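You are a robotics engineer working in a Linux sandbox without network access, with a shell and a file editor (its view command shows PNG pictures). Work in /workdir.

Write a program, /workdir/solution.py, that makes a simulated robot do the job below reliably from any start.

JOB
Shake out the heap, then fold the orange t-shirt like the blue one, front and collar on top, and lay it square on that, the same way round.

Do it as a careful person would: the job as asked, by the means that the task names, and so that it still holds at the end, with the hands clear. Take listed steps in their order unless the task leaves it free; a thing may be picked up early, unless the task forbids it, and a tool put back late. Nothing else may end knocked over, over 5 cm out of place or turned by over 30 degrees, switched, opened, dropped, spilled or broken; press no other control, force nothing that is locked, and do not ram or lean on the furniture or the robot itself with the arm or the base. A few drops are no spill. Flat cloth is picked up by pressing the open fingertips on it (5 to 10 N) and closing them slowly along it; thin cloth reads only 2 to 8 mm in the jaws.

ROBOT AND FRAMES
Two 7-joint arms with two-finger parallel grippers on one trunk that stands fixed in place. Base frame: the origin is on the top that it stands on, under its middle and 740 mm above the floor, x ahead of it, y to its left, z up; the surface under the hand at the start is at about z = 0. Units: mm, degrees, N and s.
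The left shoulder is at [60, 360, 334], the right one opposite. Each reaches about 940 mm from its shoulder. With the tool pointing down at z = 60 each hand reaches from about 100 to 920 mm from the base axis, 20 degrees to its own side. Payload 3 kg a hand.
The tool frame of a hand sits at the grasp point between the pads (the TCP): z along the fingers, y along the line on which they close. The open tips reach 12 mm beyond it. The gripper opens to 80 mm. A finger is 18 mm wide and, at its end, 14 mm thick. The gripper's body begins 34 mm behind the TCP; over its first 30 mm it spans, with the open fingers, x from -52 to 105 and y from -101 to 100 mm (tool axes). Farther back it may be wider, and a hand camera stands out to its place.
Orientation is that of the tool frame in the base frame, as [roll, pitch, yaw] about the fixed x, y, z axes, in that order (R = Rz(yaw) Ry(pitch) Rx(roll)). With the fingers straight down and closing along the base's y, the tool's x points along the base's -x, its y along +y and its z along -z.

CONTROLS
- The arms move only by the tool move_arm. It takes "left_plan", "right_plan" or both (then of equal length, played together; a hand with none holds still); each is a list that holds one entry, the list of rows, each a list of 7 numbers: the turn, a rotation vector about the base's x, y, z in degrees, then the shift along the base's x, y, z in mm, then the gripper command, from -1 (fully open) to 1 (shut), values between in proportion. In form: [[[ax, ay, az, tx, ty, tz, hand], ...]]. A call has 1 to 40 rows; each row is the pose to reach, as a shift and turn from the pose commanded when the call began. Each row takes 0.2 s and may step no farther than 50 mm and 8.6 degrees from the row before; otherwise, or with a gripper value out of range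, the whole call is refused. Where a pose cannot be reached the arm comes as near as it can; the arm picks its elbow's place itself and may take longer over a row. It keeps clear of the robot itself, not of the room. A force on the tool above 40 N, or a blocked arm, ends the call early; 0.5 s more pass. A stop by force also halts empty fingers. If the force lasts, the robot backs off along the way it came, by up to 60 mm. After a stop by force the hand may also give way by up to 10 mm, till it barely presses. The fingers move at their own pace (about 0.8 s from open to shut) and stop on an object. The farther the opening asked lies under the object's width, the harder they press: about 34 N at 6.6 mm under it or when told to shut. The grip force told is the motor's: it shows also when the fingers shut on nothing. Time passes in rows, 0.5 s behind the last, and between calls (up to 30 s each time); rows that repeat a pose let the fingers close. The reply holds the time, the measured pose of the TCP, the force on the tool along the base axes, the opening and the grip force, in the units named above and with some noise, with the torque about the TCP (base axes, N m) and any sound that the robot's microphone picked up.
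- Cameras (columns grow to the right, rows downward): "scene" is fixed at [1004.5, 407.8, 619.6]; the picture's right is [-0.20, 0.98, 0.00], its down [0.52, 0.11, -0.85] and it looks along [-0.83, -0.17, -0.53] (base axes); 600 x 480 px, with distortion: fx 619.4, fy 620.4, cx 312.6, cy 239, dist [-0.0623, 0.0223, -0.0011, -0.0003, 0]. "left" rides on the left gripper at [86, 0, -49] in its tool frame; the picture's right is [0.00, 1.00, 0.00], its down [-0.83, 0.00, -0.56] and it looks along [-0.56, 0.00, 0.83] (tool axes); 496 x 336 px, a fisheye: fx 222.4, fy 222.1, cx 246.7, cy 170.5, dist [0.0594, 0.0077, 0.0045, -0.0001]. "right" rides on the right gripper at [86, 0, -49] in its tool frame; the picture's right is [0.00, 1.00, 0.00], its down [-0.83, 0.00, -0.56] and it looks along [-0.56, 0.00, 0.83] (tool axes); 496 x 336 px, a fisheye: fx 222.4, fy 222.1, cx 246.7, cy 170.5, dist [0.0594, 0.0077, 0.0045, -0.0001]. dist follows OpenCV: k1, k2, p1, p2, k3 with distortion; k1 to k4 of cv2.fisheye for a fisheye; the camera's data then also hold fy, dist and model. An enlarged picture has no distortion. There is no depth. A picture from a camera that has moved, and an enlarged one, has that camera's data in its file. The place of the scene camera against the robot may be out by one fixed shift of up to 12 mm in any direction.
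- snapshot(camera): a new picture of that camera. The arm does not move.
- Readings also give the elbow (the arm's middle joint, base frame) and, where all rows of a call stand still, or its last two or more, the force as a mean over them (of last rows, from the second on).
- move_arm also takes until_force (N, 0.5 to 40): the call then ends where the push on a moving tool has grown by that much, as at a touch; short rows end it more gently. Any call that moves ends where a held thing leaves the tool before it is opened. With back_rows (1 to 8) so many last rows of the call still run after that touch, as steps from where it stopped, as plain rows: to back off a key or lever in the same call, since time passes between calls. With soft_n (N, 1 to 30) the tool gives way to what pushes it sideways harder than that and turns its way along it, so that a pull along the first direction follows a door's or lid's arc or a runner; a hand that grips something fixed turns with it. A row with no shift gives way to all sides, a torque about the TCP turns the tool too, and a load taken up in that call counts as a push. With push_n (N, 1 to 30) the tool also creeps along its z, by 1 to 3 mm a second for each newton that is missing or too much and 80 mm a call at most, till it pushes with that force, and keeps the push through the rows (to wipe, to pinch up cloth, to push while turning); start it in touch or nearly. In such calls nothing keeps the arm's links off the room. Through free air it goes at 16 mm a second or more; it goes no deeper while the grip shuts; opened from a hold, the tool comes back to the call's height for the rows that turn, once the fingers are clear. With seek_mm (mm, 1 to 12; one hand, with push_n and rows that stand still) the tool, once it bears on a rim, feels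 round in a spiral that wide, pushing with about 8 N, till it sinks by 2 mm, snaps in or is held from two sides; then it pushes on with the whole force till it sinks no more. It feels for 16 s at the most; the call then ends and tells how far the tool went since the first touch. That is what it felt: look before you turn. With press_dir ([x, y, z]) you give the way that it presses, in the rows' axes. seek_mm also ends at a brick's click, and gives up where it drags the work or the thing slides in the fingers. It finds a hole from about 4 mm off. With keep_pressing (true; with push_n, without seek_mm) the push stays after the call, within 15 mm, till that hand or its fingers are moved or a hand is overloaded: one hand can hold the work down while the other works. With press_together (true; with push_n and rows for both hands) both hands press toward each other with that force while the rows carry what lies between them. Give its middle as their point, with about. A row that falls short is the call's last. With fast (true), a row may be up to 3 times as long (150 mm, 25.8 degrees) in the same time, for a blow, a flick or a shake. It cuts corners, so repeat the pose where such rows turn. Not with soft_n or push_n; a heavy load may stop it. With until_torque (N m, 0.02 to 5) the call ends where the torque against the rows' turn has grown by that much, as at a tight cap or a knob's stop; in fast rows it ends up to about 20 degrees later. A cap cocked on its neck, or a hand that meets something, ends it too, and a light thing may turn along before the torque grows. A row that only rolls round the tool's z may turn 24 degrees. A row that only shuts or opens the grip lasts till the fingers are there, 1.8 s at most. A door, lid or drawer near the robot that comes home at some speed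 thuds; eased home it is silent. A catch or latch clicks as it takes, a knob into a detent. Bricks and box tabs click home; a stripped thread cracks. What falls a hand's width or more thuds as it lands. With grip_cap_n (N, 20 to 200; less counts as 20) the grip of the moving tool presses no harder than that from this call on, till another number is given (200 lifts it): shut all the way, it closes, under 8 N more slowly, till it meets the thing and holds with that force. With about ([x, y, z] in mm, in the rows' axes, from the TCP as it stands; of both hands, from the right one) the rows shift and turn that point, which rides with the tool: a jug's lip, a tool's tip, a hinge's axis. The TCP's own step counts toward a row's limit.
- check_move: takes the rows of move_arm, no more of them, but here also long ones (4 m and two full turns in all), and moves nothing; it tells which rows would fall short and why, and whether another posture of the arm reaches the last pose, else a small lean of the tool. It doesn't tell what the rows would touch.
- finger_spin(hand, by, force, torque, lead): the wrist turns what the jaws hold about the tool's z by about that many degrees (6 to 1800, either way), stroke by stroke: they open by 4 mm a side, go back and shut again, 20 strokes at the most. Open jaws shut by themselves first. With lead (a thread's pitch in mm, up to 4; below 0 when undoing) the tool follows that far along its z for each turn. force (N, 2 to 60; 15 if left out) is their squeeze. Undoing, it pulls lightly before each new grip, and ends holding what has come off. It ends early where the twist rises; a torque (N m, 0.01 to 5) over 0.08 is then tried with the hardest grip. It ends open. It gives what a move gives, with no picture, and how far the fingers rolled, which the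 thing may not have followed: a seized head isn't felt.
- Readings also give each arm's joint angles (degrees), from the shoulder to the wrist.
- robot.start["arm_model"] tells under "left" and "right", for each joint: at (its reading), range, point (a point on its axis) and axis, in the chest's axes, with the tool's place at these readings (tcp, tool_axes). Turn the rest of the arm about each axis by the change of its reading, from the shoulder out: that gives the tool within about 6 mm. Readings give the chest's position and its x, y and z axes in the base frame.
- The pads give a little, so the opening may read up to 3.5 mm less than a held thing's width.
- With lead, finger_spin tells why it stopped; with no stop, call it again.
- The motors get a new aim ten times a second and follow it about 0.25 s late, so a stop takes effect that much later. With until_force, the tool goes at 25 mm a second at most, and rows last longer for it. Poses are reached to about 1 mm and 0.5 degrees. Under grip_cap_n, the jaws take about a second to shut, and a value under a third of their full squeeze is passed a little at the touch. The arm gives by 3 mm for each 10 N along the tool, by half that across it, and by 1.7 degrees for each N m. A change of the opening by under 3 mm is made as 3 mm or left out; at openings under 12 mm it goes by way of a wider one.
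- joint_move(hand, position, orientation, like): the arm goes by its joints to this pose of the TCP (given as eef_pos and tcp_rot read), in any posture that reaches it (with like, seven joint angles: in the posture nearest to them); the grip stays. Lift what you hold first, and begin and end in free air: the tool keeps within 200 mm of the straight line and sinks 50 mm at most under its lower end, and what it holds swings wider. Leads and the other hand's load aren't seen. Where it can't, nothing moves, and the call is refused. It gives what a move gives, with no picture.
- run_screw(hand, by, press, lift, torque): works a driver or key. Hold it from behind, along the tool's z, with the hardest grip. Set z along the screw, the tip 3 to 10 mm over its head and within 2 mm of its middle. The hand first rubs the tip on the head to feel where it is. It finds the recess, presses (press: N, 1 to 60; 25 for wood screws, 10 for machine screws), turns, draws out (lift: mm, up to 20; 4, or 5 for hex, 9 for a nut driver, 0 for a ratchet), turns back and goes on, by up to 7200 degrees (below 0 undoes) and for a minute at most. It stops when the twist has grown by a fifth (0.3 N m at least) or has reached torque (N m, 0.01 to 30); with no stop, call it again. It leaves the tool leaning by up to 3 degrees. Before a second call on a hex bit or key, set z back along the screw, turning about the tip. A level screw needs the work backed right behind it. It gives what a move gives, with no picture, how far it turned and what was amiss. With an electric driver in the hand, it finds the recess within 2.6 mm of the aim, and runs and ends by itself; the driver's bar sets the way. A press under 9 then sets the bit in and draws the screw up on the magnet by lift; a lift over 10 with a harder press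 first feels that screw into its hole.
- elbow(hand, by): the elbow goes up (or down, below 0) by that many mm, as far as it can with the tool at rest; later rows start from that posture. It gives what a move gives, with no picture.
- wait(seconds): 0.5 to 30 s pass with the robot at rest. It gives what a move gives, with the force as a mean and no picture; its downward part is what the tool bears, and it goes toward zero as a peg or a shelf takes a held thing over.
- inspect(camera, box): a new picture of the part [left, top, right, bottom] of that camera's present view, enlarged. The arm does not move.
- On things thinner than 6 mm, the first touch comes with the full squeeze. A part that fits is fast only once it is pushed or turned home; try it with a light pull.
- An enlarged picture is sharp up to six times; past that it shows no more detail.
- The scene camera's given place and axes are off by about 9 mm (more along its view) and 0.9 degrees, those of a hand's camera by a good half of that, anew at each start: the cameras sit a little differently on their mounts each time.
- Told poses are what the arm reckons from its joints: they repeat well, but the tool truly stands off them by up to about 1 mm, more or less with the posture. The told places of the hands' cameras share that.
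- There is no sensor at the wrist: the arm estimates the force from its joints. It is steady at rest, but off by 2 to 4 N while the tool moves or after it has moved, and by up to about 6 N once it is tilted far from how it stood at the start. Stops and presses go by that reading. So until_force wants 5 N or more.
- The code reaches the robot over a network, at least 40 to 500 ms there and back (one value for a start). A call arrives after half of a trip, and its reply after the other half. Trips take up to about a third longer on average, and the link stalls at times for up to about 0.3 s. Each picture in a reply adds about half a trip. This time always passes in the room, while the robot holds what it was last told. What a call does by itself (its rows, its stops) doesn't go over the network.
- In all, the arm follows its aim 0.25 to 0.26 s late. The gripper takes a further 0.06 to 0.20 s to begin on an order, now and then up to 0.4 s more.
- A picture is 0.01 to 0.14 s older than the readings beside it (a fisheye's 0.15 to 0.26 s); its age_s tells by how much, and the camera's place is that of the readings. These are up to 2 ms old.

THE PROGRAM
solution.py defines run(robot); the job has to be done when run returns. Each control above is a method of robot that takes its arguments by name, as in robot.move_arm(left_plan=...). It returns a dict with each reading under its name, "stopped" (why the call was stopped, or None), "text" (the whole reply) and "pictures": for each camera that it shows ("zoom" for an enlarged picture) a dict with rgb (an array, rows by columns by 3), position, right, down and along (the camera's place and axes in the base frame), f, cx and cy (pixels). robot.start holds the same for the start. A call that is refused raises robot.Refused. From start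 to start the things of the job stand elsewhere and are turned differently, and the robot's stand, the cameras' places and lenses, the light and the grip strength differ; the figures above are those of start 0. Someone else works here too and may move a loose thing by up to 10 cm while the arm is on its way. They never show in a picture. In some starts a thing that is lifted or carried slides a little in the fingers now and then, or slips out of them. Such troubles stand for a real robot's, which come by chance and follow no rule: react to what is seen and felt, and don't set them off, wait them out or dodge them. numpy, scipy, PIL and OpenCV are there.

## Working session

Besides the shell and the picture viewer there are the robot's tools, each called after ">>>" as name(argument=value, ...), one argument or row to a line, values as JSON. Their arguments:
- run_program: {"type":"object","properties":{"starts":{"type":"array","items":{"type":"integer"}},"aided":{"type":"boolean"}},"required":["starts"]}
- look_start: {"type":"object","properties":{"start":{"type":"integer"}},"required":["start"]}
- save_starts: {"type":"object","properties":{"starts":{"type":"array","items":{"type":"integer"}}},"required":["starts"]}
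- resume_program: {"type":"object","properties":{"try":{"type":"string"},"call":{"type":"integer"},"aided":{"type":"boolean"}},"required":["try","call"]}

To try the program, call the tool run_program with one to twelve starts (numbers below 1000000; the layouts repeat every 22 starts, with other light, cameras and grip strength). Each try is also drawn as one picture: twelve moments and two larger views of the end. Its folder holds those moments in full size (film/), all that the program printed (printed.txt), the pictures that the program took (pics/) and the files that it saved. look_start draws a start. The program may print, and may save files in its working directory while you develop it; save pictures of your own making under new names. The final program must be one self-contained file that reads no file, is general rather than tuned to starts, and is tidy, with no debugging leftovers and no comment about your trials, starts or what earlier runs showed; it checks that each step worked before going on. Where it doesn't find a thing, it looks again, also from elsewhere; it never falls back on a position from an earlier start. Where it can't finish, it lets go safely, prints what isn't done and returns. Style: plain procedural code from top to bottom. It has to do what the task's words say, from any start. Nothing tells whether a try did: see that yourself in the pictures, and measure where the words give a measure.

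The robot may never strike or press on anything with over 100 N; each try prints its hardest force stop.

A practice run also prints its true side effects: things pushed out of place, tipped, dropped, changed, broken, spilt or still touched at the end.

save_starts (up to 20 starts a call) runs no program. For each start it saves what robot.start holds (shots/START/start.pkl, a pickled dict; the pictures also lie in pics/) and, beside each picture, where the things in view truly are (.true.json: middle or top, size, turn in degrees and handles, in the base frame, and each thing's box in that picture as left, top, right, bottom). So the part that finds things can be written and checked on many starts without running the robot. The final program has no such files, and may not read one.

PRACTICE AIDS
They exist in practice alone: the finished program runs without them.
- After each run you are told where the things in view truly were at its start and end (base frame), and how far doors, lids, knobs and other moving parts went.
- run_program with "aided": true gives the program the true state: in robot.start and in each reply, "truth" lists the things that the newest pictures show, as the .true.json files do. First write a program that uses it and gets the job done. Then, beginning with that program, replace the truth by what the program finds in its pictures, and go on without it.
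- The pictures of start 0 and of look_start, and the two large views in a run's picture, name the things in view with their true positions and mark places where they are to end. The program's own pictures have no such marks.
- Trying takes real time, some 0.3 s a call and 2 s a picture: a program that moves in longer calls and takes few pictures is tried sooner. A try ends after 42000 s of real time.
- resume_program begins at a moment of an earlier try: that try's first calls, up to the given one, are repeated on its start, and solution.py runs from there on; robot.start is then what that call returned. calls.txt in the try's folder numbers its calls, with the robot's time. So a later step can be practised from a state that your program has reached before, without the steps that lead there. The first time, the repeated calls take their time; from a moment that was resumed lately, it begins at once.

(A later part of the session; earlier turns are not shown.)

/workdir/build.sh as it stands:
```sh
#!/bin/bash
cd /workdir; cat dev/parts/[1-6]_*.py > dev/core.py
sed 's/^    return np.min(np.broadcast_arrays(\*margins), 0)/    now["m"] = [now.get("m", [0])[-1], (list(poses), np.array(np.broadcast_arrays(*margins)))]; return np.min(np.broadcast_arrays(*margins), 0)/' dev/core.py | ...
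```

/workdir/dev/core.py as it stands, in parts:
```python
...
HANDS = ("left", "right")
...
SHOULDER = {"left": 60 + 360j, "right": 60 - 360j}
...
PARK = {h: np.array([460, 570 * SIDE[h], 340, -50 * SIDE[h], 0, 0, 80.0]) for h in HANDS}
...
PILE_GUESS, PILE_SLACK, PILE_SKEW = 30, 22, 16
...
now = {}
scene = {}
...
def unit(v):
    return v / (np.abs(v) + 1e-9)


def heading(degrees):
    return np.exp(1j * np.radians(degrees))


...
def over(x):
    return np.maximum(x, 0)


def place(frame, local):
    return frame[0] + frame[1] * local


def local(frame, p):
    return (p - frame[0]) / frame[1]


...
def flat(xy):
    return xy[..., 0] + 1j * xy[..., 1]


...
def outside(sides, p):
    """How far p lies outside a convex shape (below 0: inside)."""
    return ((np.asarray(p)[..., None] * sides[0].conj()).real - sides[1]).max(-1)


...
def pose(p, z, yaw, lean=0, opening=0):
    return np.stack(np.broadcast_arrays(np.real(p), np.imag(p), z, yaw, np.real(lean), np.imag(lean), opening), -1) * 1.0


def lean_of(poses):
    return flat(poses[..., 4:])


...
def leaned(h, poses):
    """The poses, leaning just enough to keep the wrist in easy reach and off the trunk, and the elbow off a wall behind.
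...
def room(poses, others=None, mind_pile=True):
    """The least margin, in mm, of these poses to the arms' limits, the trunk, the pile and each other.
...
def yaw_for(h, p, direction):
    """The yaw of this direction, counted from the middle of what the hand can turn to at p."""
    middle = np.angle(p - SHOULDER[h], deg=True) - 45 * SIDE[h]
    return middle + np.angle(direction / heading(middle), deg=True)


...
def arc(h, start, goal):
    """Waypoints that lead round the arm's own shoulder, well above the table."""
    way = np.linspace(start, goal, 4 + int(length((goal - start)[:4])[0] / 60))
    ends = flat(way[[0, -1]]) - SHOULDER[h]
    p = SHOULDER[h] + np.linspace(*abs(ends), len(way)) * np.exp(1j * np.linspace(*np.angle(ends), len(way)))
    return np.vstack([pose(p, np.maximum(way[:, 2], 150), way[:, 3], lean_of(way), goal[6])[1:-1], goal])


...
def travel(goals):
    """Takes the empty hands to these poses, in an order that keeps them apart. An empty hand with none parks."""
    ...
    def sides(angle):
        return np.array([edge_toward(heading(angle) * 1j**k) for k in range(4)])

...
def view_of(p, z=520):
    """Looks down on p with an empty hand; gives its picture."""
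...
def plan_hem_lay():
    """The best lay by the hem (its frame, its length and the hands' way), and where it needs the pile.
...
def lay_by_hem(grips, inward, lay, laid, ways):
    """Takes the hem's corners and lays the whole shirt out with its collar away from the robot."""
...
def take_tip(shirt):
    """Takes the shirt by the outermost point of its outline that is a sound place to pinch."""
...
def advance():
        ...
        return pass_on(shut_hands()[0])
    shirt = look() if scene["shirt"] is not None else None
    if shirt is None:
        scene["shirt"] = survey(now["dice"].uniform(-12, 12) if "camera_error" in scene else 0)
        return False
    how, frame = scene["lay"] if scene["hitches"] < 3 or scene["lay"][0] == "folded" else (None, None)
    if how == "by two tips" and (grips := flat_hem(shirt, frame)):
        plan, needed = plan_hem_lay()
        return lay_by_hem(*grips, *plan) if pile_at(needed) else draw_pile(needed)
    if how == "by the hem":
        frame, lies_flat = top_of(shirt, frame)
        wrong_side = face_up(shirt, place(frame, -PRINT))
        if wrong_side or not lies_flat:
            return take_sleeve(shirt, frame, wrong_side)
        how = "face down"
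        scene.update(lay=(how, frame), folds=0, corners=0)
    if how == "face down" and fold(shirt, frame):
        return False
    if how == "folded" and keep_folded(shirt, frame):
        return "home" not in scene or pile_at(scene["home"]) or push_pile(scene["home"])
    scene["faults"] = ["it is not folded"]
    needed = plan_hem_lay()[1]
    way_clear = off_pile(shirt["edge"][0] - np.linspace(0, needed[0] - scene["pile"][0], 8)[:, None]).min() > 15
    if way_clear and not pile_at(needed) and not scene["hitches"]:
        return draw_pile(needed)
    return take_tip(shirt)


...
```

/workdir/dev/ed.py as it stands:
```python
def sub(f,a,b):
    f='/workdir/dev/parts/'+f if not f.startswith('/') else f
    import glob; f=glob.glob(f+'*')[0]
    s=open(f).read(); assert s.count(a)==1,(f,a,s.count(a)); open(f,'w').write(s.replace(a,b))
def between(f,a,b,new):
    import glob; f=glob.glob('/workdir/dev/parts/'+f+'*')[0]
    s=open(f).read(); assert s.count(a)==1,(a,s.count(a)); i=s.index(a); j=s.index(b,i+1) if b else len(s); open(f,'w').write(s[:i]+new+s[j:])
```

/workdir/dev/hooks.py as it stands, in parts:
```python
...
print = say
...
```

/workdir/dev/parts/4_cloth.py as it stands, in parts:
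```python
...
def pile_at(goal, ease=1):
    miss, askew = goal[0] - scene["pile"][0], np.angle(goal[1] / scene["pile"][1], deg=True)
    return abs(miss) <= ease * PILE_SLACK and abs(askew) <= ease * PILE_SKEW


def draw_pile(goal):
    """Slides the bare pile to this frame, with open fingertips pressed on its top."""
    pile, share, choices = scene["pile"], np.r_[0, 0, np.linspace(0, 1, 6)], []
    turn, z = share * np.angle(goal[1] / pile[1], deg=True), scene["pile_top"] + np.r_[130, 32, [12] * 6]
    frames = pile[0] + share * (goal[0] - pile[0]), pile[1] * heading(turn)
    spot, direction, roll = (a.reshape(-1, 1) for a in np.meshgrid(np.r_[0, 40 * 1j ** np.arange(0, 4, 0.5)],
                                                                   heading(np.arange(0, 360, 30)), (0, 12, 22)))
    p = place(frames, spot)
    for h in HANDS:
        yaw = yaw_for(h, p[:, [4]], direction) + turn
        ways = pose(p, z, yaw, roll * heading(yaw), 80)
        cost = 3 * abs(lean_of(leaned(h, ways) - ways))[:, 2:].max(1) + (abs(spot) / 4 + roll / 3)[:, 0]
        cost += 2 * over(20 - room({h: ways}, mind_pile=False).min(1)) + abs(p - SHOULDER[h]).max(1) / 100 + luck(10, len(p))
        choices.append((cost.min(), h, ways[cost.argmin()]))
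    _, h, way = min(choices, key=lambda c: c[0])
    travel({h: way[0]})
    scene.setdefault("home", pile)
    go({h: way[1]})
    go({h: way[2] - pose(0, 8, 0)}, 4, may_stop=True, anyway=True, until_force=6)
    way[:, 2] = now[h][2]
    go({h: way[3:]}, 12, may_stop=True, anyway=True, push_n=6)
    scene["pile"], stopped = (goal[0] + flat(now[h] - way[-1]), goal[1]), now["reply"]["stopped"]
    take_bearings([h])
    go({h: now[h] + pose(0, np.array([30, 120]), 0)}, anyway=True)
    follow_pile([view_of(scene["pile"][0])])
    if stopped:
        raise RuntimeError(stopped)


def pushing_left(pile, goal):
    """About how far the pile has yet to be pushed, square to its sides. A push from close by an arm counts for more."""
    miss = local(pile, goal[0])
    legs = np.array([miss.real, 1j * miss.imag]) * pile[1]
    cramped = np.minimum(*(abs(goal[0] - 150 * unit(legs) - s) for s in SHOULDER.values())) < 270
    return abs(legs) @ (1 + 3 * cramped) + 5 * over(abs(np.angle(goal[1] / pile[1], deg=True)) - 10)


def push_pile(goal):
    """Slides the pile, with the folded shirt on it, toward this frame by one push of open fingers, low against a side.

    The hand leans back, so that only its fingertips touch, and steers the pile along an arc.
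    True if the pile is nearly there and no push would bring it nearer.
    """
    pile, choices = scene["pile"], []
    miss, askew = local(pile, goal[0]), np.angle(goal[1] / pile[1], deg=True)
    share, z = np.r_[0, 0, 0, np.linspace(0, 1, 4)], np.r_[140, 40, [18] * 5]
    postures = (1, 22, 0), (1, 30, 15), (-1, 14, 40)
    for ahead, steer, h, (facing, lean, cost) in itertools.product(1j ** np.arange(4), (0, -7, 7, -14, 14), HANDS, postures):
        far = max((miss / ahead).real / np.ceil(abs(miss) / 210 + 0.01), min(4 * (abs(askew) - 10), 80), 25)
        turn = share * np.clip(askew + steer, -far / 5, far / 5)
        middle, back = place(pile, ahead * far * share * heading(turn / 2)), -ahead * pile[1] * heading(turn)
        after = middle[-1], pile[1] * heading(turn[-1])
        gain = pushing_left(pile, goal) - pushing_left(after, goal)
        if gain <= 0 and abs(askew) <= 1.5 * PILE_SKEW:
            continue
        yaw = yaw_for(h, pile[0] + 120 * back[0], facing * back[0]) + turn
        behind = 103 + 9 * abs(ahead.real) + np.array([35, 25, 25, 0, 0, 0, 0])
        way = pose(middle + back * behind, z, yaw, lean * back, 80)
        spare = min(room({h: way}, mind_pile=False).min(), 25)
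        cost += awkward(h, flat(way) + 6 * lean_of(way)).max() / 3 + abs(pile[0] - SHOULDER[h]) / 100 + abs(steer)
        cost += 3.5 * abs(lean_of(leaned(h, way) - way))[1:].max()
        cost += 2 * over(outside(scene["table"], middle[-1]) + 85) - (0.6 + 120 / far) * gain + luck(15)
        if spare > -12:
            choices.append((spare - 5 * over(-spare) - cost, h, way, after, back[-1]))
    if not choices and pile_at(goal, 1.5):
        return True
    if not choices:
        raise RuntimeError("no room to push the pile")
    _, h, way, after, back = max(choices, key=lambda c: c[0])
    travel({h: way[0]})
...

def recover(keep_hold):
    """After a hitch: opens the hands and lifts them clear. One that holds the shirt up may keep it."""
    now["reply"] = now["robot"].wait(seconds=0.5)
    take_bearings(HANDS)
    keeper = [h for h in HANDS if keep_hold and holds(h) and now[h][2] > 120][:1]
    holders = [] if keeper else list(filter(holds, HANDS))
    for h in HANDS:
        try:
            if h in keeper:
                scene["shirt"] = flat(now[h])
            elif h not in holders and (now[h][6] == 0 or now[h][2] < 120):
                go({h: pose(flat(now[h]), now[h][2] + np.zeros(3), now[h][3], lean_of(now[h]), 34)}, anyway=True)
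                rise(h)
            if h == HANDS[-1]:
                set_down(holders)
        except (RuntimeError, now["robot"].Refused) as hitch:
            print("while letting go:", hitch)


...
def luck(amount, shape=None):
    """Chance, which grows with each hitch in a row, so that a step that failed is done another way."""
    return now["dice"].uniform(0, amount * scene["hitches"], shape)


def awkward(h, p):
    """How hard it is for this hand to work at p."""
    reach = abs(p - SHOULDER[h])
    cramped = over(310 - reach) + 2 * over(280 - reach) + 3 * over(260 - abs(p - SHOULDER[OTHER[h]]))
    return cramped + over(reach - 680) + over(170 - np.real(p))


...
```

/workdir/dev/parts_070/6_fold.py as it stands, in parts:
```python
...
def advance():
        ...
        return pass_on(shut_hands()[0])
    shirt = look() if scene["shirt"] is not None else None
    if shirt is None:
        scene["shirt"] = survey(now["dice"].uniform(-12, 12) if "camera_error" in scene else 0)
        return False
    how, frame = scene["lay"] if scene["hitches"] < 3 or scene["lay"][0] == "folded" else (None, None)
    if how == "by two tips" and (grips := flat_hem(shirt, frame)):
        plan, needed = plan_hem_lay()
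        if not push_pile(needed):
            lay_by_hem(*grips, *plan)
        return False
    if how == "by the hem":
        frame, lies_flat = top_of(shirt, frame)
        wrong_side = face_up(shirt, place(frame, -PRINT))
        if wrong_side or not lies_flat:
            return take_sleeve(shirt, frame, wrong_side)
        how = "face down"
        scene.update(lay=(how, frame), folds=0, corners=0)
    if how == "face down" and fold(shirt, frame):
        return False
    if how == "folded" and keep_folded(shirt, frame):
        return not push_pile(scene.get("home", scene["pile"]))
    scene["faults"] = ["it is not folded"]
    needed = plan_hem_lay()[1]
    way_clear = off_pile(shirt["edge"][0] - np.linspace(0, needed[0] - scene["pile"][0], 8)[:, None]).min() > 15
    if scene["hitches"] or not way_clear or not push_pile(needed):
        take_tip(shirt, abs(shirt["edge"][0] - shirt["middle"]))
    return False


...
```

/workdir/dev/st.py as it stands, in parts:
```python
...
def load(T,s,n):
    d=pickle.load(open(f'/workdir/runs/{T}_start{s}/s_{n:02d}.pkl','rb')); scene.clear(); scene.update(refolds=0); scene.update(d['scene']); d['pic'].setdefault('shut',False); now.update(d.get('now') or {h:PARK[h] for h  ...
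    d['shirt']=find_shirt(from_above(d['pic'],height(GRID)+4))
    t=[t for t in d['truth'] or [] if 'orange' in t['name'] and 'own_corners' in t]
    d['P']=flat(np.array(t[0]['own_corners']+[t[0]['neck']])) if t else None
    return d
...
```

```bash
cd /workdir && cat dev/hooks.py; cat dev/xp.py; cat dev/t29.py; cat dev/ed.py
```

```text
# ======== dev hooks
import os, time, pickle, traceback
_T0 = time.time(); _N = [0]
_MOCK = os.environ.get("MOCKDIR")
LIMIT = float(os.environ.get("LIMIT", 480))
def say(*a):
    with open("log.txt", "a") as f: f.write(" ".join(map(str, a)) + "\n")
print = say
def _c(p): return f"({p.real:.0f},{p.imag:.0f})"
def _f(fr): return _c(fr[0]) + f"@{np.angle(fr[1], deg=True):.0f}"
def _t(): return f"t={now['reply']['time']:.0f} c={_V.get('calls')}"
def _wrap(name, after=None, before=None):
    f = globals()[name]
    def g(*a, **k):
        try: before and before(*a, **k)
        except Exception: say("HOOK", traceback.format_exc()[-300:])
        r = f(*a, **k)
        try: after and after(r, *a, **k)
        except Exception: say("HOOK", traceback.format_exc()[-300:])
        return r
    globals()[name] = g
_V = {"tag": "start", "tries": []}
def _tag(t): return lambda *a, **k: _V.update(tag=t)
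def _save():
    if "im" in _V: cv2.imwrite(_V["name"], _V["im"][::-1, ::-1, ::-1])
def _px(p): q = (np.asarray(p) - _V["o"]) / 1.5; return np.stack([q.imag, q.real], -1).round().astype("i4")
def _dots(P, c):
    for q in _px(P): cv2.circle(_V["im"], tuple(map(int, q)), 0, c)
def _truth(key):
    return [t for t in _V.get("truth") or [] if key in t["name"]]
def _after_follow(r, pics):
    _V["pic"] = pics[0]
    if len(pics) > 1: _shot("hang"); say("   hang", _true_in((np.mean([flat(now[h]) for h in HANDS]), 1j * unit(flat(now["left"]) - flat(now["right"])))))
    if abs(_V.get("pile", 0) - scene["pile"][0]) > 4: say("   pile", _f(scene["pile"]), [(t["centre"], t.get("yaw")) for t in _truth("blue") + _truth("yellow")]); _V["pile"] = scene["pile"][0]
_wrap("follow_pile", _after_follow)
def _marks(sh):
    if sh: _dots(sh["edge"][0], (0, 255, 0))
    _dots(even_outline(place(scene["pile"], mirrored(FOLDED)))[0][::2], (255, 255, 255))
    if "last" in _V: _dots(place(_V["last"], np.r_[np.arange(-60, 61, 6) * 1j, -np.arange(0, 90, 6)]), (120, 120, 255))
    for t in _truth("orange"):
        if "own_corners" in t:
            for k, q in enumerate(_px(flat(np.array(t["own_corners"] + [t["neck"]])))): cv2.putText(_V["im"], "o", (int(q[0]) - 4, int(q[1]) + 3), 0, 0.45, [(255, 0, 255), (255, 0, 255), (0, 0, 0), (0, 0, 0), (255, 255, 255)][k], 1)
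    _save()
    if abs(_V.get("blue", 0) - (b := sum(flat(np.array(t["centre"])) for t in _truth("blue")))) > 3 and b: _V["blue"] = b; say("   blue at", _c(b), [t.get("yaw") for t in _truth("blue")])
def _after_look(sh, p, z=0):
    _N[0] += 1
    c = sh["middle"] if sh else p
    _V["o"] = c - 300 - 300j; g = _V["o"] + 1.5 * (np.arange(400)[:, None] + 1j * np.arange(400))
    _V["im"] = np.clip(np.exp(np.nan_to_num(from_above(_V["pic"], height(g) + 4, g))) * 1.4, 0, 255).astype("u1")
    _V["name"] = f"v_{_N[0]:02d}.png"
    pickle.dump({"pic": _V["pic"], "scene": dict(scene), "truth": _V.get("truth"), "last": _V.get("last"), "call0": _V.get("call0", 0), "now": {h: now[h] for h in HANDS}}, open(f"s_{_N[0]:02d}.pkl", "wb"))
    _marks(sh)
    say(f"L{_N[0]} {_t()} real={time.time()-_T0:.0f} step={_V['tag']}", sh and f"mid {_c(sh['middle'])} area {area(sh['mask'])/1000:.0f} print {len(sh['print'])*CELL**2:.0f} whole {sh['whole']} held {shut_hands()}")
_wrap("glance", _after_look)
def _after_fit(r, sh, model, dirs):
    if r[0] > 0.62: _dots(place(r[1], model[0]), (80, 200, 255)); _save()
    say(f"   fit {len(model[0])} {r[0]:.2f} {_f(r[1])}")
_wrap("best_fit", _after_fit)
_wrap("top_of", lambda r, sh, lay: say("   top", _f((local(lay, r[0][0]), r[0][1] / lay[1])), r[1], widths(sh, r[0], (-60, -90, -120)).astype(int).tolist()))
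def _before_pinch(grips, opening, inward=0, *a):
    if "im" in _V:
        for h, g in grips.items():
            d = 1j * heading(g[3]) * opening / 2; m = flat(g) - inward * opening / 2
            cv2.line(_V["im"], *[tuple(map(int, q)) for q in _px([m - d, m + d])], (255, 255, 0) if h == "left" else (0, 255, 255), 2)
        _save()
    _V["tries"] = []
def _hands(hs): return " ".join(f"{h[0]}{now[h][:6].round().astype(int).tolist()} op {now['reply'][h+'_opening']}" for h in hs)
_wrap("pinch", lambda r, grips, *a, **k: say("   pinch", _t(), _hands(grips), *_V["tries"]), _before_pinch)
def _after_go(r, ways, speed=45, may_stop=False, **k):
    R = now["reply"]
    if may_stop:
        h = list(ways)[0]; _V["tries"].append(f"[z{R[h+'_eef_pos'][2]} F{R[h+'_wrist_force'][2]:.0f}{' STOP' if R['stopped'] else ''}" if "until_force" in k else f"{R[h+'_opening']}{' STOP' if R['stopped'] else ''}]")
    if R["stopped"] and "force" not in R["stopped"] and "touch" not in R["stopped"] and "push" not in R["stopped"]: say("   STOPPED", R["stopped"][:120])
    for h in ways:
        if not _MOCK:
            e = np.linalg.norm(arm_balls(h, now[h])[0][len(HAND_BALLS)] - R[h + "_elbow"])
            if e > 130 and abs(e - _V.get("e", 0)) > 30: _V["e"] = e; say("   elbow off", h, round(e), now[h].round().tolist(), R[h + "_joint angles"])
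            q5 = R[h + "_joint angles"][4]
            if abs(q5) > 50 and abs(q5 - _V.get("q5" + h, 0)) > 25: _V["q5" + h] = q5; say("   wrist off", h, now[h].round().tolist(), R[h + "_joint angles"])
_wrap("go", _after_go)
def _after_best(r, hands, frame, laid, cost, drop, span=0, halt=999):
    _V["best"] = part_of(frame, r[0]), laid[r[0]], span, "hem" if halt < 999 else "line" if len(hands) == 1 else "tips"
_wrap("best_lay", _after_best)
def _after_lay(r, ways):
    fr, laid, span, tag = _V["best"]; _V["last"] = fr; _V["tag"] = tag
    say("   laid", tag, _f(fr), laid, f"span {span:.0f} off pile {off_pile(fr[0]):.0f}", _t(), _hands(ways))
def _after_tips(r, *a):
    lay, sh = r
    _N[0] += 1
    _V["o"] = place(lay, -70) - 300 - 300j; g = _V["o"] + 1.5 * (np.arange(400)[:, None] + 1j * np.arange(400))
    a, b = (from_above(corrected(p), height(g) + 4, g) for p in _V["snap"])
    _V["im"] = np.clip(np.exp(np.nan_to_num(np.where(local(lay, g)[..., None].imag > 0, a, b))) * 1.4, 0, 255).astype("u1")
    _V["name"] = f"v_{_N[0]:02d}.png"
    pickle.dump({"pics": _V["snap"], "scene": dict(scene), "frame": lay, "truth": _V.get("truth"), "now": {h: now[h] for h in HANDS}}, open(f"m_{_N[0]:02d}.pkl", "wb"))
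    _marks(sh)
    say(f"L{_N[0]} {_t()} real={time.time()-_T0:.0f} step=held", sh and f"area {area(sh['mask'])/1000:.0f} print {len(sh['print'])*CELL**2:.0f}", _true_in(lay))
_wrap("snap", lambda r, hs: _V.update(snap=r))
_wrap("flat_hem", lambda r, *a: r and say("   flat hem")); _wrap("take_sleeve", None, lambda sh, fr, c: say("   sleeve, crosswise", c))
_wrap("shake_and_lay", _after_lay)
_wrap("fold_side", None, _tag("sleeve")); _wrap("fold_corner", None, _tag("corner")); _wrap("fold_hem", None, _tag("half")); _wrap("turn_over", None, _tag("folded"))
def _shot(tag):
    if _MOCK or not _V.get("film"): return
    p = np.mean([now[h][:3] for h in shut_hands()], 0) - [0, 0, 120] if shut_hands() else in_space(scene["shirt"], 40)
    c = _V["scenecam"]; x, y, d = (p - c["position"]) @ camera_axes(c); r = min(c["f"] * (200 if shut_hands() else 160) / abs(d), 299)
    u, v = np.clip(c["cx"] + c["f"] * x / d, r, 600 - r), np.clip(c["cy"] + c["f"] * y / d, min(r, 240), 480 - min(r, 240))
    try: z = now["robot"].inspect(camera="scene", box=[max(0, int(u - r)), max(0, int(v - r)), min(600, int(u + r)), min(480, int(v + r))])["pictures"]["zoom"]["rgb"]
    except now["robot"].Refused: return
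    _V["k"] = _V.get("k", 0) + 1; cv2.imwrite(f"x_{_V['k']:02d}{tag}.png", z[..., ::-1])
def _after_push(r, goal):
    _V["tag"] = "pushed"; _V["pile"] = 0; say("   pushed", _t(), "goal", _f(goal), "thought", _f(scene["pile"]), _hands(HANDS))
_wrap("push_pile", _after_push); _wrap("draw_pile", _after_push)
_wrap("let_go", None, lambda hs, *a, **k: say("   release", _t(), _hands(hs)))
_wrap("recover", None, lambda k: say("   recover", _t(), _hands(HANDS), _V.get("tries", "")) or _V.update(tag=_V["tag"].rstrip("X") + "X"))
_wrap("survey", lambda r, *a: say("survey", _t(), r, "pile" in scene and (_f(scene["pile"]), round(scene["pile_top"]), scene["table"][1].round().tolist(), scene["camera_error"].round(1).tolist())))
def _true_in(fr):
    return [np.round(np.c_[local(fr, flat(P)).real, local(fr, flat(P)).imag, P[:, 2]]).astype(int).tolist() for P in [np.array(t["own_corners"] + [t["neck"], t["centre"]]) for t in _truth("orange") if "own_corners" in t]]
def _shape_in(fr):
    return [(np.round(np.c_[local(fr, flat(P)).real, local(fr, flat(P)).imag, P[:, 2]]).astype(int).tolist(), t["top_z"], t["lies_open"]) for t in _truth("orange") for P in [np.array(t["corners"])]]
_wrap("fold", None, lambda sh, fr: say("   widths", widths(sh, fr, range(-60, -361, -30)).astype(int).tolist(), _true_in(fr)))
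def _after_folded(r, sh, fr, slack):
    runs, reaches = side_places(sh, fr)
    say("   folded", r or "OK", "wr", len(sh["print"]) and round(wrinkles(sh, fr), 2), "size", (reaches[:2] + reaches[2:]).round(), "jut", (reaches - runs).round(), "edges", (side_places(sh, scene["pile"])[1] - FOLDED_BOX).round(), "at", _f((local(scene["pile"], fr[0]), fr[1] / scene["pile"][1])), "print", len(sh["print"]) and _c(local(fr, sh["print"].mean())))
    say("   true", _true_in(scene["pile"]), _shape_in(scene["pile"]), [(t["centre"], t.get("yaw")) for t in _truth("blue")], _f(scene["pile"]))
    if not _MOCK and not slack:
        _shot("done")
        z = now["robot"].inspect(camera=_V["pic"]["hand"], box=[178, 60, 318, 200])["pictures"]["zoom"]["rgb"]
        cv2.imwrite(f"z_{_N[0]:02d}.png", z[..., ::-1])
_wrap("faults", _after_folded)
def _before_adv():
    if now["reply"]["time"] - now["robot"].start["time"] > LIMIT + 200 * (scene["lay"][0] in ("by the hem", "face down", "folded", "carried")): raise SystemExit
_wrap("advance", None, _before_adv)
_run = run
class _Spy:
    def __init__(s, r): s.r = r; s.start = r.start; s.Refused = r.Refused; _V["calls"] = 0
    def __getattr__(s, name):
        def f(**k):
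            try: out = getattr(s.r, name)(**k)
            except s.Refused as e: say("   REFUSED", name, str(e)[:160], k.get("position", "")); raise
            _V["calls"] += 1
            if "short" in out.get("text", ""): say("   TEXT", out["text"][max(0, out["text"].index("short") - 60):][:260].replace("\n", " "))
            if name == "snapshot": _V["truth"] = out.get("truth")
            return out
        return f
def run(robot):
    if "scene" in robot.start.get("pictures", {}): _V["scenecam"] = robot.start["pictures"]["scene"]; _V["film"] = True
    try: _run(_Spy(robot))
    except SystemExit: say("time limit")
    except Exception: say(traceback.format_exc()[-900:])
    say("end", _t(), f"real={time.time()-_T0:.0f}")
_go = go
def go(*a, **k):
    try: return _go(*a, **k)
    except RuntimeError as e:
        if "no room" in str(e):
            hs, m = now["m"][0]; i, j = np.unravel_index(m.argmin(), m.shape)
            say("   NOROOM", (["arms"] + [h + x for h in hs for x in ("near", "far", "twist", "wristpole", "base", "trunk", "pile")])[i], round(m.min()), f"row {j}/{m.shape[1]}", [f.name for f in traceback.extract_stack() if f.name not in ("g", "go")][-3:])
        raise
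_wrap("lay_by_tips", _after_tips)

def _rep(tag, hs=HANDS):
    R = now["reply"]
    for h in hs: say("   ", tag, R["stopped"] and R["stopped"][:70], h[0], now[h][:6].round().astype(int).tolist(), "z", R[h + "_eef_pos"][2], "q", np.round(R[h + "_joint angles"]).astype(int).tolist(), "F", R[h + "_wrist_force"])
def _where(tag):
    b, y = _truth("blue"), _truth("yellow")
    if b and y: say(tag, b[0]["centre"], b[0].get("yaw"), "yellow rel", np.round((flat(np.array(y[0]["centre"])) - flat(np.array(b[0]["centre"]))) / heading(b[0].get("yaw"))), y[0].get("yaw") - b[0].get("yaw"), "seen", _f(scene["pile"]))
    else: say(tag, [t["centre"] for t in b + y], "seen", _f(scene["pile"]))
_plain = go
def go(ways, speed=45, **k):
    _plain(ways, speed, **k)
    if speed <= 12: _rep("slow", ways)
def advance():
    scene["shirt"] = survey()
    _where("START")
    try:
        for n in range(3):
            goal = plan_hem_lay()[1]
            if pile_at(goal): break
            draw_pile(goal); _where("DRAWN")
        for n in range(7):
            if "home" not in scene or pile_at(scene["home"]): break
            if push_pile(scene["home"]): break
            follow_pile([view_of(scene["pile"][0])]); _where("PUSHED")
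    except RuntimeError as e: say("ERR", e)
    return True
# draw there, noisy pushes back
exec(open('/workdir/dev/st.py').read())
import time
SC=pickle.load(open('/workdir/dev/scenes_all.pkl','rb'))
follow_pile=view_of=go=travel=take_bearings=lambda *a,**k: None
now['dice']=np.random.default_rng(0); now['reply']={'stopped':None}; R=np.random.default_rng(1)
def go(ways,speed=45,**k):
    for h,w in ways.items():
        if speed==12: out.append(f"{h[0]}{w[0][3]:.0f}/{abs(lean_of(w[0])):.0f}+{abs(lean_of(leaned(h,w)-w)).max():.0f}:{room({h:w},mind_pile=False).min():.0f}")
        now[h]=np.array(w,ndmin=2)[-1]
for L in list(map(int,sys.argv[2:])) or sorted(SC):
  for rep in range(int(sys.argv[1])):
    now.update({h:PARK[h].copy() for h in HANDS})
    scene.clear(); scene.update(SC[L],lay=(None,None),hitches=0); P0=scene['pile']; out=[]
    for n in range(4):
        g=plan_hem_lay()[1]
        if pile_at(g): break
        t=time.time(); draw_pile(g); out.append(f"{np.round(g[0])}@{np.angle(g[1],deg=True):.0f} {time.time()-t:.1f}s")
    for n in range(10):
        P=scene['pile']
        if pile_at(P0): break
        try:
            if push_pile(P0): break
        except RuntimeError as e: out.append('STUCK'); break
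        Q=scene['pile']; d=abs(Q[0]-P[0]); k=np.sqrt(d/120)
        scene['pile']=Q[0]+k*6*complex(*R.normal(size=2)),P[1]*(Q[1]/P[1])**R.uniform(.6,1)*heading(3*k*R.normal())
    print(L,*out,'|',np.round(scene['pile'][0]-P0[0]),round(np.angle(scene['pile'][1]/P0[1],deg=True)))
def sub(f,a,b):
    f='/workdir/dev/parts/'+f if not f.startswith('/') else f
    import glob; f=glob.glob(f+'*')[0]
    s=open(f).read(); assert s.count(a)==1,(f,a,s.count(a)); open(f,'w').write(s.replace(a,b))
def between(f,a,b,new):
    import glob; f=glob.glob('/workdir/dev/parts/'+f+'*')[0]
    s=open(f).read(); assert s.count(a)==1,(a,s.count(a)); i=s.index(a); j=s.index(b,i+1) if b else len(s); open(f,'w').write(s[:i]+new+s[j:])
```

```bash
cd /workdir && cat > /tmp/e.py <<'EOF'
exec(open('/workdir/dev/ed.py').read())
between('4_','def draw_pile(goal):','def recover(keep_hold):','''def pushing_left(pile, goal):
    """About how far the pile has yet to be pushed, square to its sides. A push from close by an arm counts for more."""
    miss = local(pile, goal[0])
    legs = np.array([miss.real, 1j * miss.imag]) * pile[1]
    behind = pile[0] + np.array([[0, legs[0]], [legs[1], 0]]) - 190 * unit(legs)
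    cramp = over(250 - np.minimum(*(abs(behind - s) for s in SHOULDER.values())))
    return ((1 + cramp / 40) @ abs(legs)).min() + 5 * over(abs(np.angle(goal[1] / pile[1], deg=True)) - 10)


def push_pile(goal):
    """Slides the pile toward this frame by one push, low against a side. False if it is as near as it needs to be.

    The hand leans back, so that only its fingertips touch, and steers the pile along an arc.
    Where it has to lean aside as well, it pushes with its fingers together.
    """
    pile, loaded, choices = scene["pile"], scene["lay"][0] == "folded", []
    if pile_at(goal):
        return False
    miss, askew = local(pile, goal[0]), np.angle(goal[1] / pile[1], deg=True)
    share, z = np.r_[0, 0, 0, np.linspace(0, 1, 4)], np.r_[140, 40, [18] * 5]
    postures = (1, 22, 0), (1, 30, 15), (-1, 14, 10 + 30 * loaded), (1, 18 + 20j, 70), (1, 18 - 20j, 70)
    for ahead, steer, h, (facing, lean, cost) in itertools.product(1j ** np.arange(4), (0, -7, 7, -14, 14), HANDS, postures):
        longest, opening = (110, 2) if lean.imag else (210, 80)
        far = max((miss / ahead).real / np.ceil(abs(miss) / longest + 0.01), min(4 * (abs(askew) - 10), 80), 25)
        turn = share * np.clip(askew + steer, -far / 5, far / 5) * opening / 80
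        middle, back = place(pile, ahead * far * share * heading(turn / 2)), -ahead * pile[1] * heading(turn)
        after = middle[-1], pile[1] * heading(turn[-1])
        gain = pushing_left(pile, goal) - pushing_left(after, goal)
        if gain <= 0 and abs(askew) <= 1.5 * PILE_SKEW:
            continue
        yaw = yaw_for(h, pile[0] + 120 * back[0], facing * back[0]) + turn
        behind = 103 + 9 * abs(ahead.real) + np.array([35, 25, 25, 0, 0, 0, 0])
        way = pose(middle + back * behind, z + abs(lean.imag) / 8, yaw, lean * back, opening)
        spare = min(room({h: way}, mind_pile=False).min(), 25)
        cost += awkward(h, flat(way) + 6 * lean_of(way)).max() / 3 + abs(pile[0] - SHOULDER[h]) / 100 + abs(steer)
        cost += (1.5 + 2 * loaded) * abs(lean_of(leaned(h, way) - way))[1:].max()
        cost += 2 * over(outside(scene["table"], middle[-1]) + 85) - (0.6 + 120 / far) * gain + luck(15)
        if spare > -12:
            choices.append((spare - 5 * over(-spare) - cost, h, way, after, back[-1]))
    if not choices and pile_at(goal, 1.5):
        return False
    if not choices:
        raise RuntimeError("no room to push the pile")
    _, h, way, after, back = max(choices, key=lambda c: c[0])
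    travel({h: way[0]})
    scene.setdefault("home", pile)
    go({h: way[1]}, anyway=True)
    go({h: way[2:]}, 12, may_stop=True, anyway=True)
    scene["pile"], stopped = (after[0] + flat(now[h] - way[-1]), after[1]), now["reply"]["stopped"]
    away = now[h] + pose(back * np.array([25, 45]), np.array([0, 120]), 0)
    away[1, 6] = 80
    go({h: away}, anyway=True)
    if loaded:
        scene["shirt"] = scene["pile"][0]
    else:
        follow_pile([view_of(scene["pile"][0])])
    if stopped:
        raise RuntimeError(stopped)
    return True


''')
sub('6_','''        return lay_by_hem(*grips, *plan) if pile_at(needed) else draw_pile(needed)
''','''        if not push_pile(needed):
            lay_by_hem(*grips, *plan)
        return False
''')
sub('6_','''        return "home" not in scene or pile_at(scene["home"]) or push_pile(scene["home"])
''','''        return not push_pile(scene.get("home", scene["pile"]))
''')
sub('6_','''    if way_clear and not pile_at(needed) and not scene["hitches"]:
        return draw_pile(needed)
    return take_tip(shirt)
''','''    if scene["hitches"] or not way_clear or not push_pile(needed):
        take_tip(shirt)
    return False
''')
EOF
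python3 /tmp/e.py && sed -i 's/^_wrap("push_pile", _after_push); _wrap("draw_pile", _after_push)/_wrap("push_pile", _after_push)/; s/^    _V\["tag"\] = "pushed"; _V\["pile"\] = 0; say/    if r: _V["tag"] = "pushed"; _V["pile"] = 0; say/' dev/hooks.py && cat > dev/t29.py <<'EOF'
# noisy pushes there and back
exec(open('/workdir/dev/st.py').read())
import time
SC=pickle.load(open('/workdir/dev/scenes_all.pkl','rb'))
follow_pile=view_of=go=travel=take_bearings=lambda *a,**k: None
now['dice']=np.random.default_rng(0); now['reply']={'stopped':None}; R=np.random.default_rng(1)
V=os.environ.get('V')
def go(ways,speed=45,**k):
    for h,w in ways.items():
        if speed==12: out.append(f"{h[0]}{'S' if w[0][6]<50 else ''}{w[0][3]:.0f}/{abs(lean_of(w[0])):.0f}+{abs(lean_of(leaned(h,w)-w)).max():.0f}:{room({h:w},mind_pile=False).min():.0f}"); now['stick']=w[0][6]<50
        now[h]=np.array(w,ndmin=2)[-1]
def noisy(g):
    P=scene['pile']
    try:
        if not push_pile(g): return False
    except RuntimeError as e: out.append('STUCK'); return False
    Q=scene['pile']; d=abs(Q[0]-P[0]); k=np.sqrt(d/120)
    scene['pile']=Q[0]+k*6*complex(*R.normal(size=2)),P[1]*(Q[1]/P[1])**R.uniform(.6,1)*heading((3+6*now['stick'])*k*R.normal())
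    if V: out.append(f"{np.round(scene['pile'][0])}@{np.angle(scene['pile'][1],deg=True):.0f}")
    return True
for L in list(map(int,sys.argv[2:])) or sorted(SC):
  for rep in range(int(sys.argv[1])):
    now.update({h:PARK[h].copy() for h in HANDS})
    scene.clear(); scene.update(SC[L],lay=(None,None),hitches=0); P0=scene['pile']; out=[]
    for n in range(9):
        g=plan_hem_lay()[1]
        if not noisy(g): break
    if not out: break
    out.append(f"=> {np.round(g[0])}@{np.angle(g[1],deg=True):.0f} |"); scene['lay']='folded',None
    for n in range(10):
        if not noisy(P0): break
    print(L,*out,'|',np.round(scene['pile'][0]-P0[0]),round(np.angle(scene['pile'][1]/P0[1],deg=True)),flush=True)
EOF
cat dev/st.py; ./build.sh; time V=1 python3 dev/t29.py 4 1
```

```text
# helpers to replay perception on saved looks
import pickle,sys,glob,re,numpy as np,cv2
src=open('/workdir/dev/core.py').read().replace("    return np.min(np.broadcast_arrays(*margins), 0)","    now['m']=(list(poses),np.array(np.broadcast_arrays(*margins))); return np.min(np.broadcast_arrays(*margins), 0)")
exec(src)
def why(j=None):
    hs,m=now['m']; m=m.reshape(len(m),-1) if j is None else m[:,j].reshape(len(m),-1); i,k=np.unravel_index(m.argmin(),m.shape)
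    return (["arms"]+[h+x for h in hs for x in ("near","far","twist","wristpole","base","trunk","pile")])[i]+f"@{k} {m.min():.0f}"
def load(T,s,n):
    d=pickle.load(open(f'/workdir/runs/{T}_start{s}/s_{n:02d}.pkl','rb')); scene.clear(); scene.update(refolds=0); scene.update(d['scene']); d['pic'].setdefault('shut',False); now.update(d.get('now') or {h:PARK[h] for h in HANDS})
    d['shirt']=find_shirt(from_above(d['pic'],height(GRID)+4))
    t=[t for t in d['truth'] or [] if 'orange' in t['name'] and 'own_corners' in t]
    d['P']=flat(np.array(t[0]['own_corners']+[t[0]['neck']])) if t else None
    return d
def looks(Ts,steps):
    for T in Ts:
        for f in sorted(glob.glob(f'/workdir/runs/{T}_start*/log.txt')):
            s=f.split('start')[-1].split('/')[0]
            for m in re.finditer(r'^L(\d+) .*step=(\w+)(.*)',open(f).read(),re.M):
                if m[2] in steps: yield T,s,int(m[1]),m[2],m[3]
1518 dev/core.pyTraceback (most recent call last):
  File "/workdir/dev/t29.py", line 7, in <module>
    V=os.environ.get('V')
      ^^
NameError: name 'os' is not defined. Did you forget to import 'os'?

real	0m0.497s
user	0m0.578s
sys	0m0.056s
```

```bash
cd /workdir && sed -i 's/^import time/import time,os/' dev/t29.py; time V=1 python3 dev/t29.py 4 1
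```

```text
1 rS-122/27+0:102 (242-469j)@137 r47/22+0:42 (226-486j)@133 STUCK => (494-240j)@140 | r-137/30+0:-5 (245-467j)@139 rS49/27+0:42 (169-548j)@144 | (-17+10j) -4
1 rS-122/27+0:102 (240-475j)@146 STUCK => (492-277j)@146 | rS56/27+0:35 (184-559j)@154 | (-2-0j) 6
1 rS-122/27+0:102 (225-484j)@144 STUCK => (492-277j)@144 | rS54/27+2:29 (177-551j)@136 | (-9+8j) -12
1 rS-122/27+0:102 (238-463j)@153 rS-117/27+0:25 (277-388j)@154 r64/22+0:57 (263-412j)@153 STUCK => (492-277j)@153 | rS63/27+0:55 (224-485j)@149 rS59/27+6:28 (185-552j)@143 | (-2+7j) -5
real	0m7.512s
user	0m7.212s
sys	0m0.410s
```

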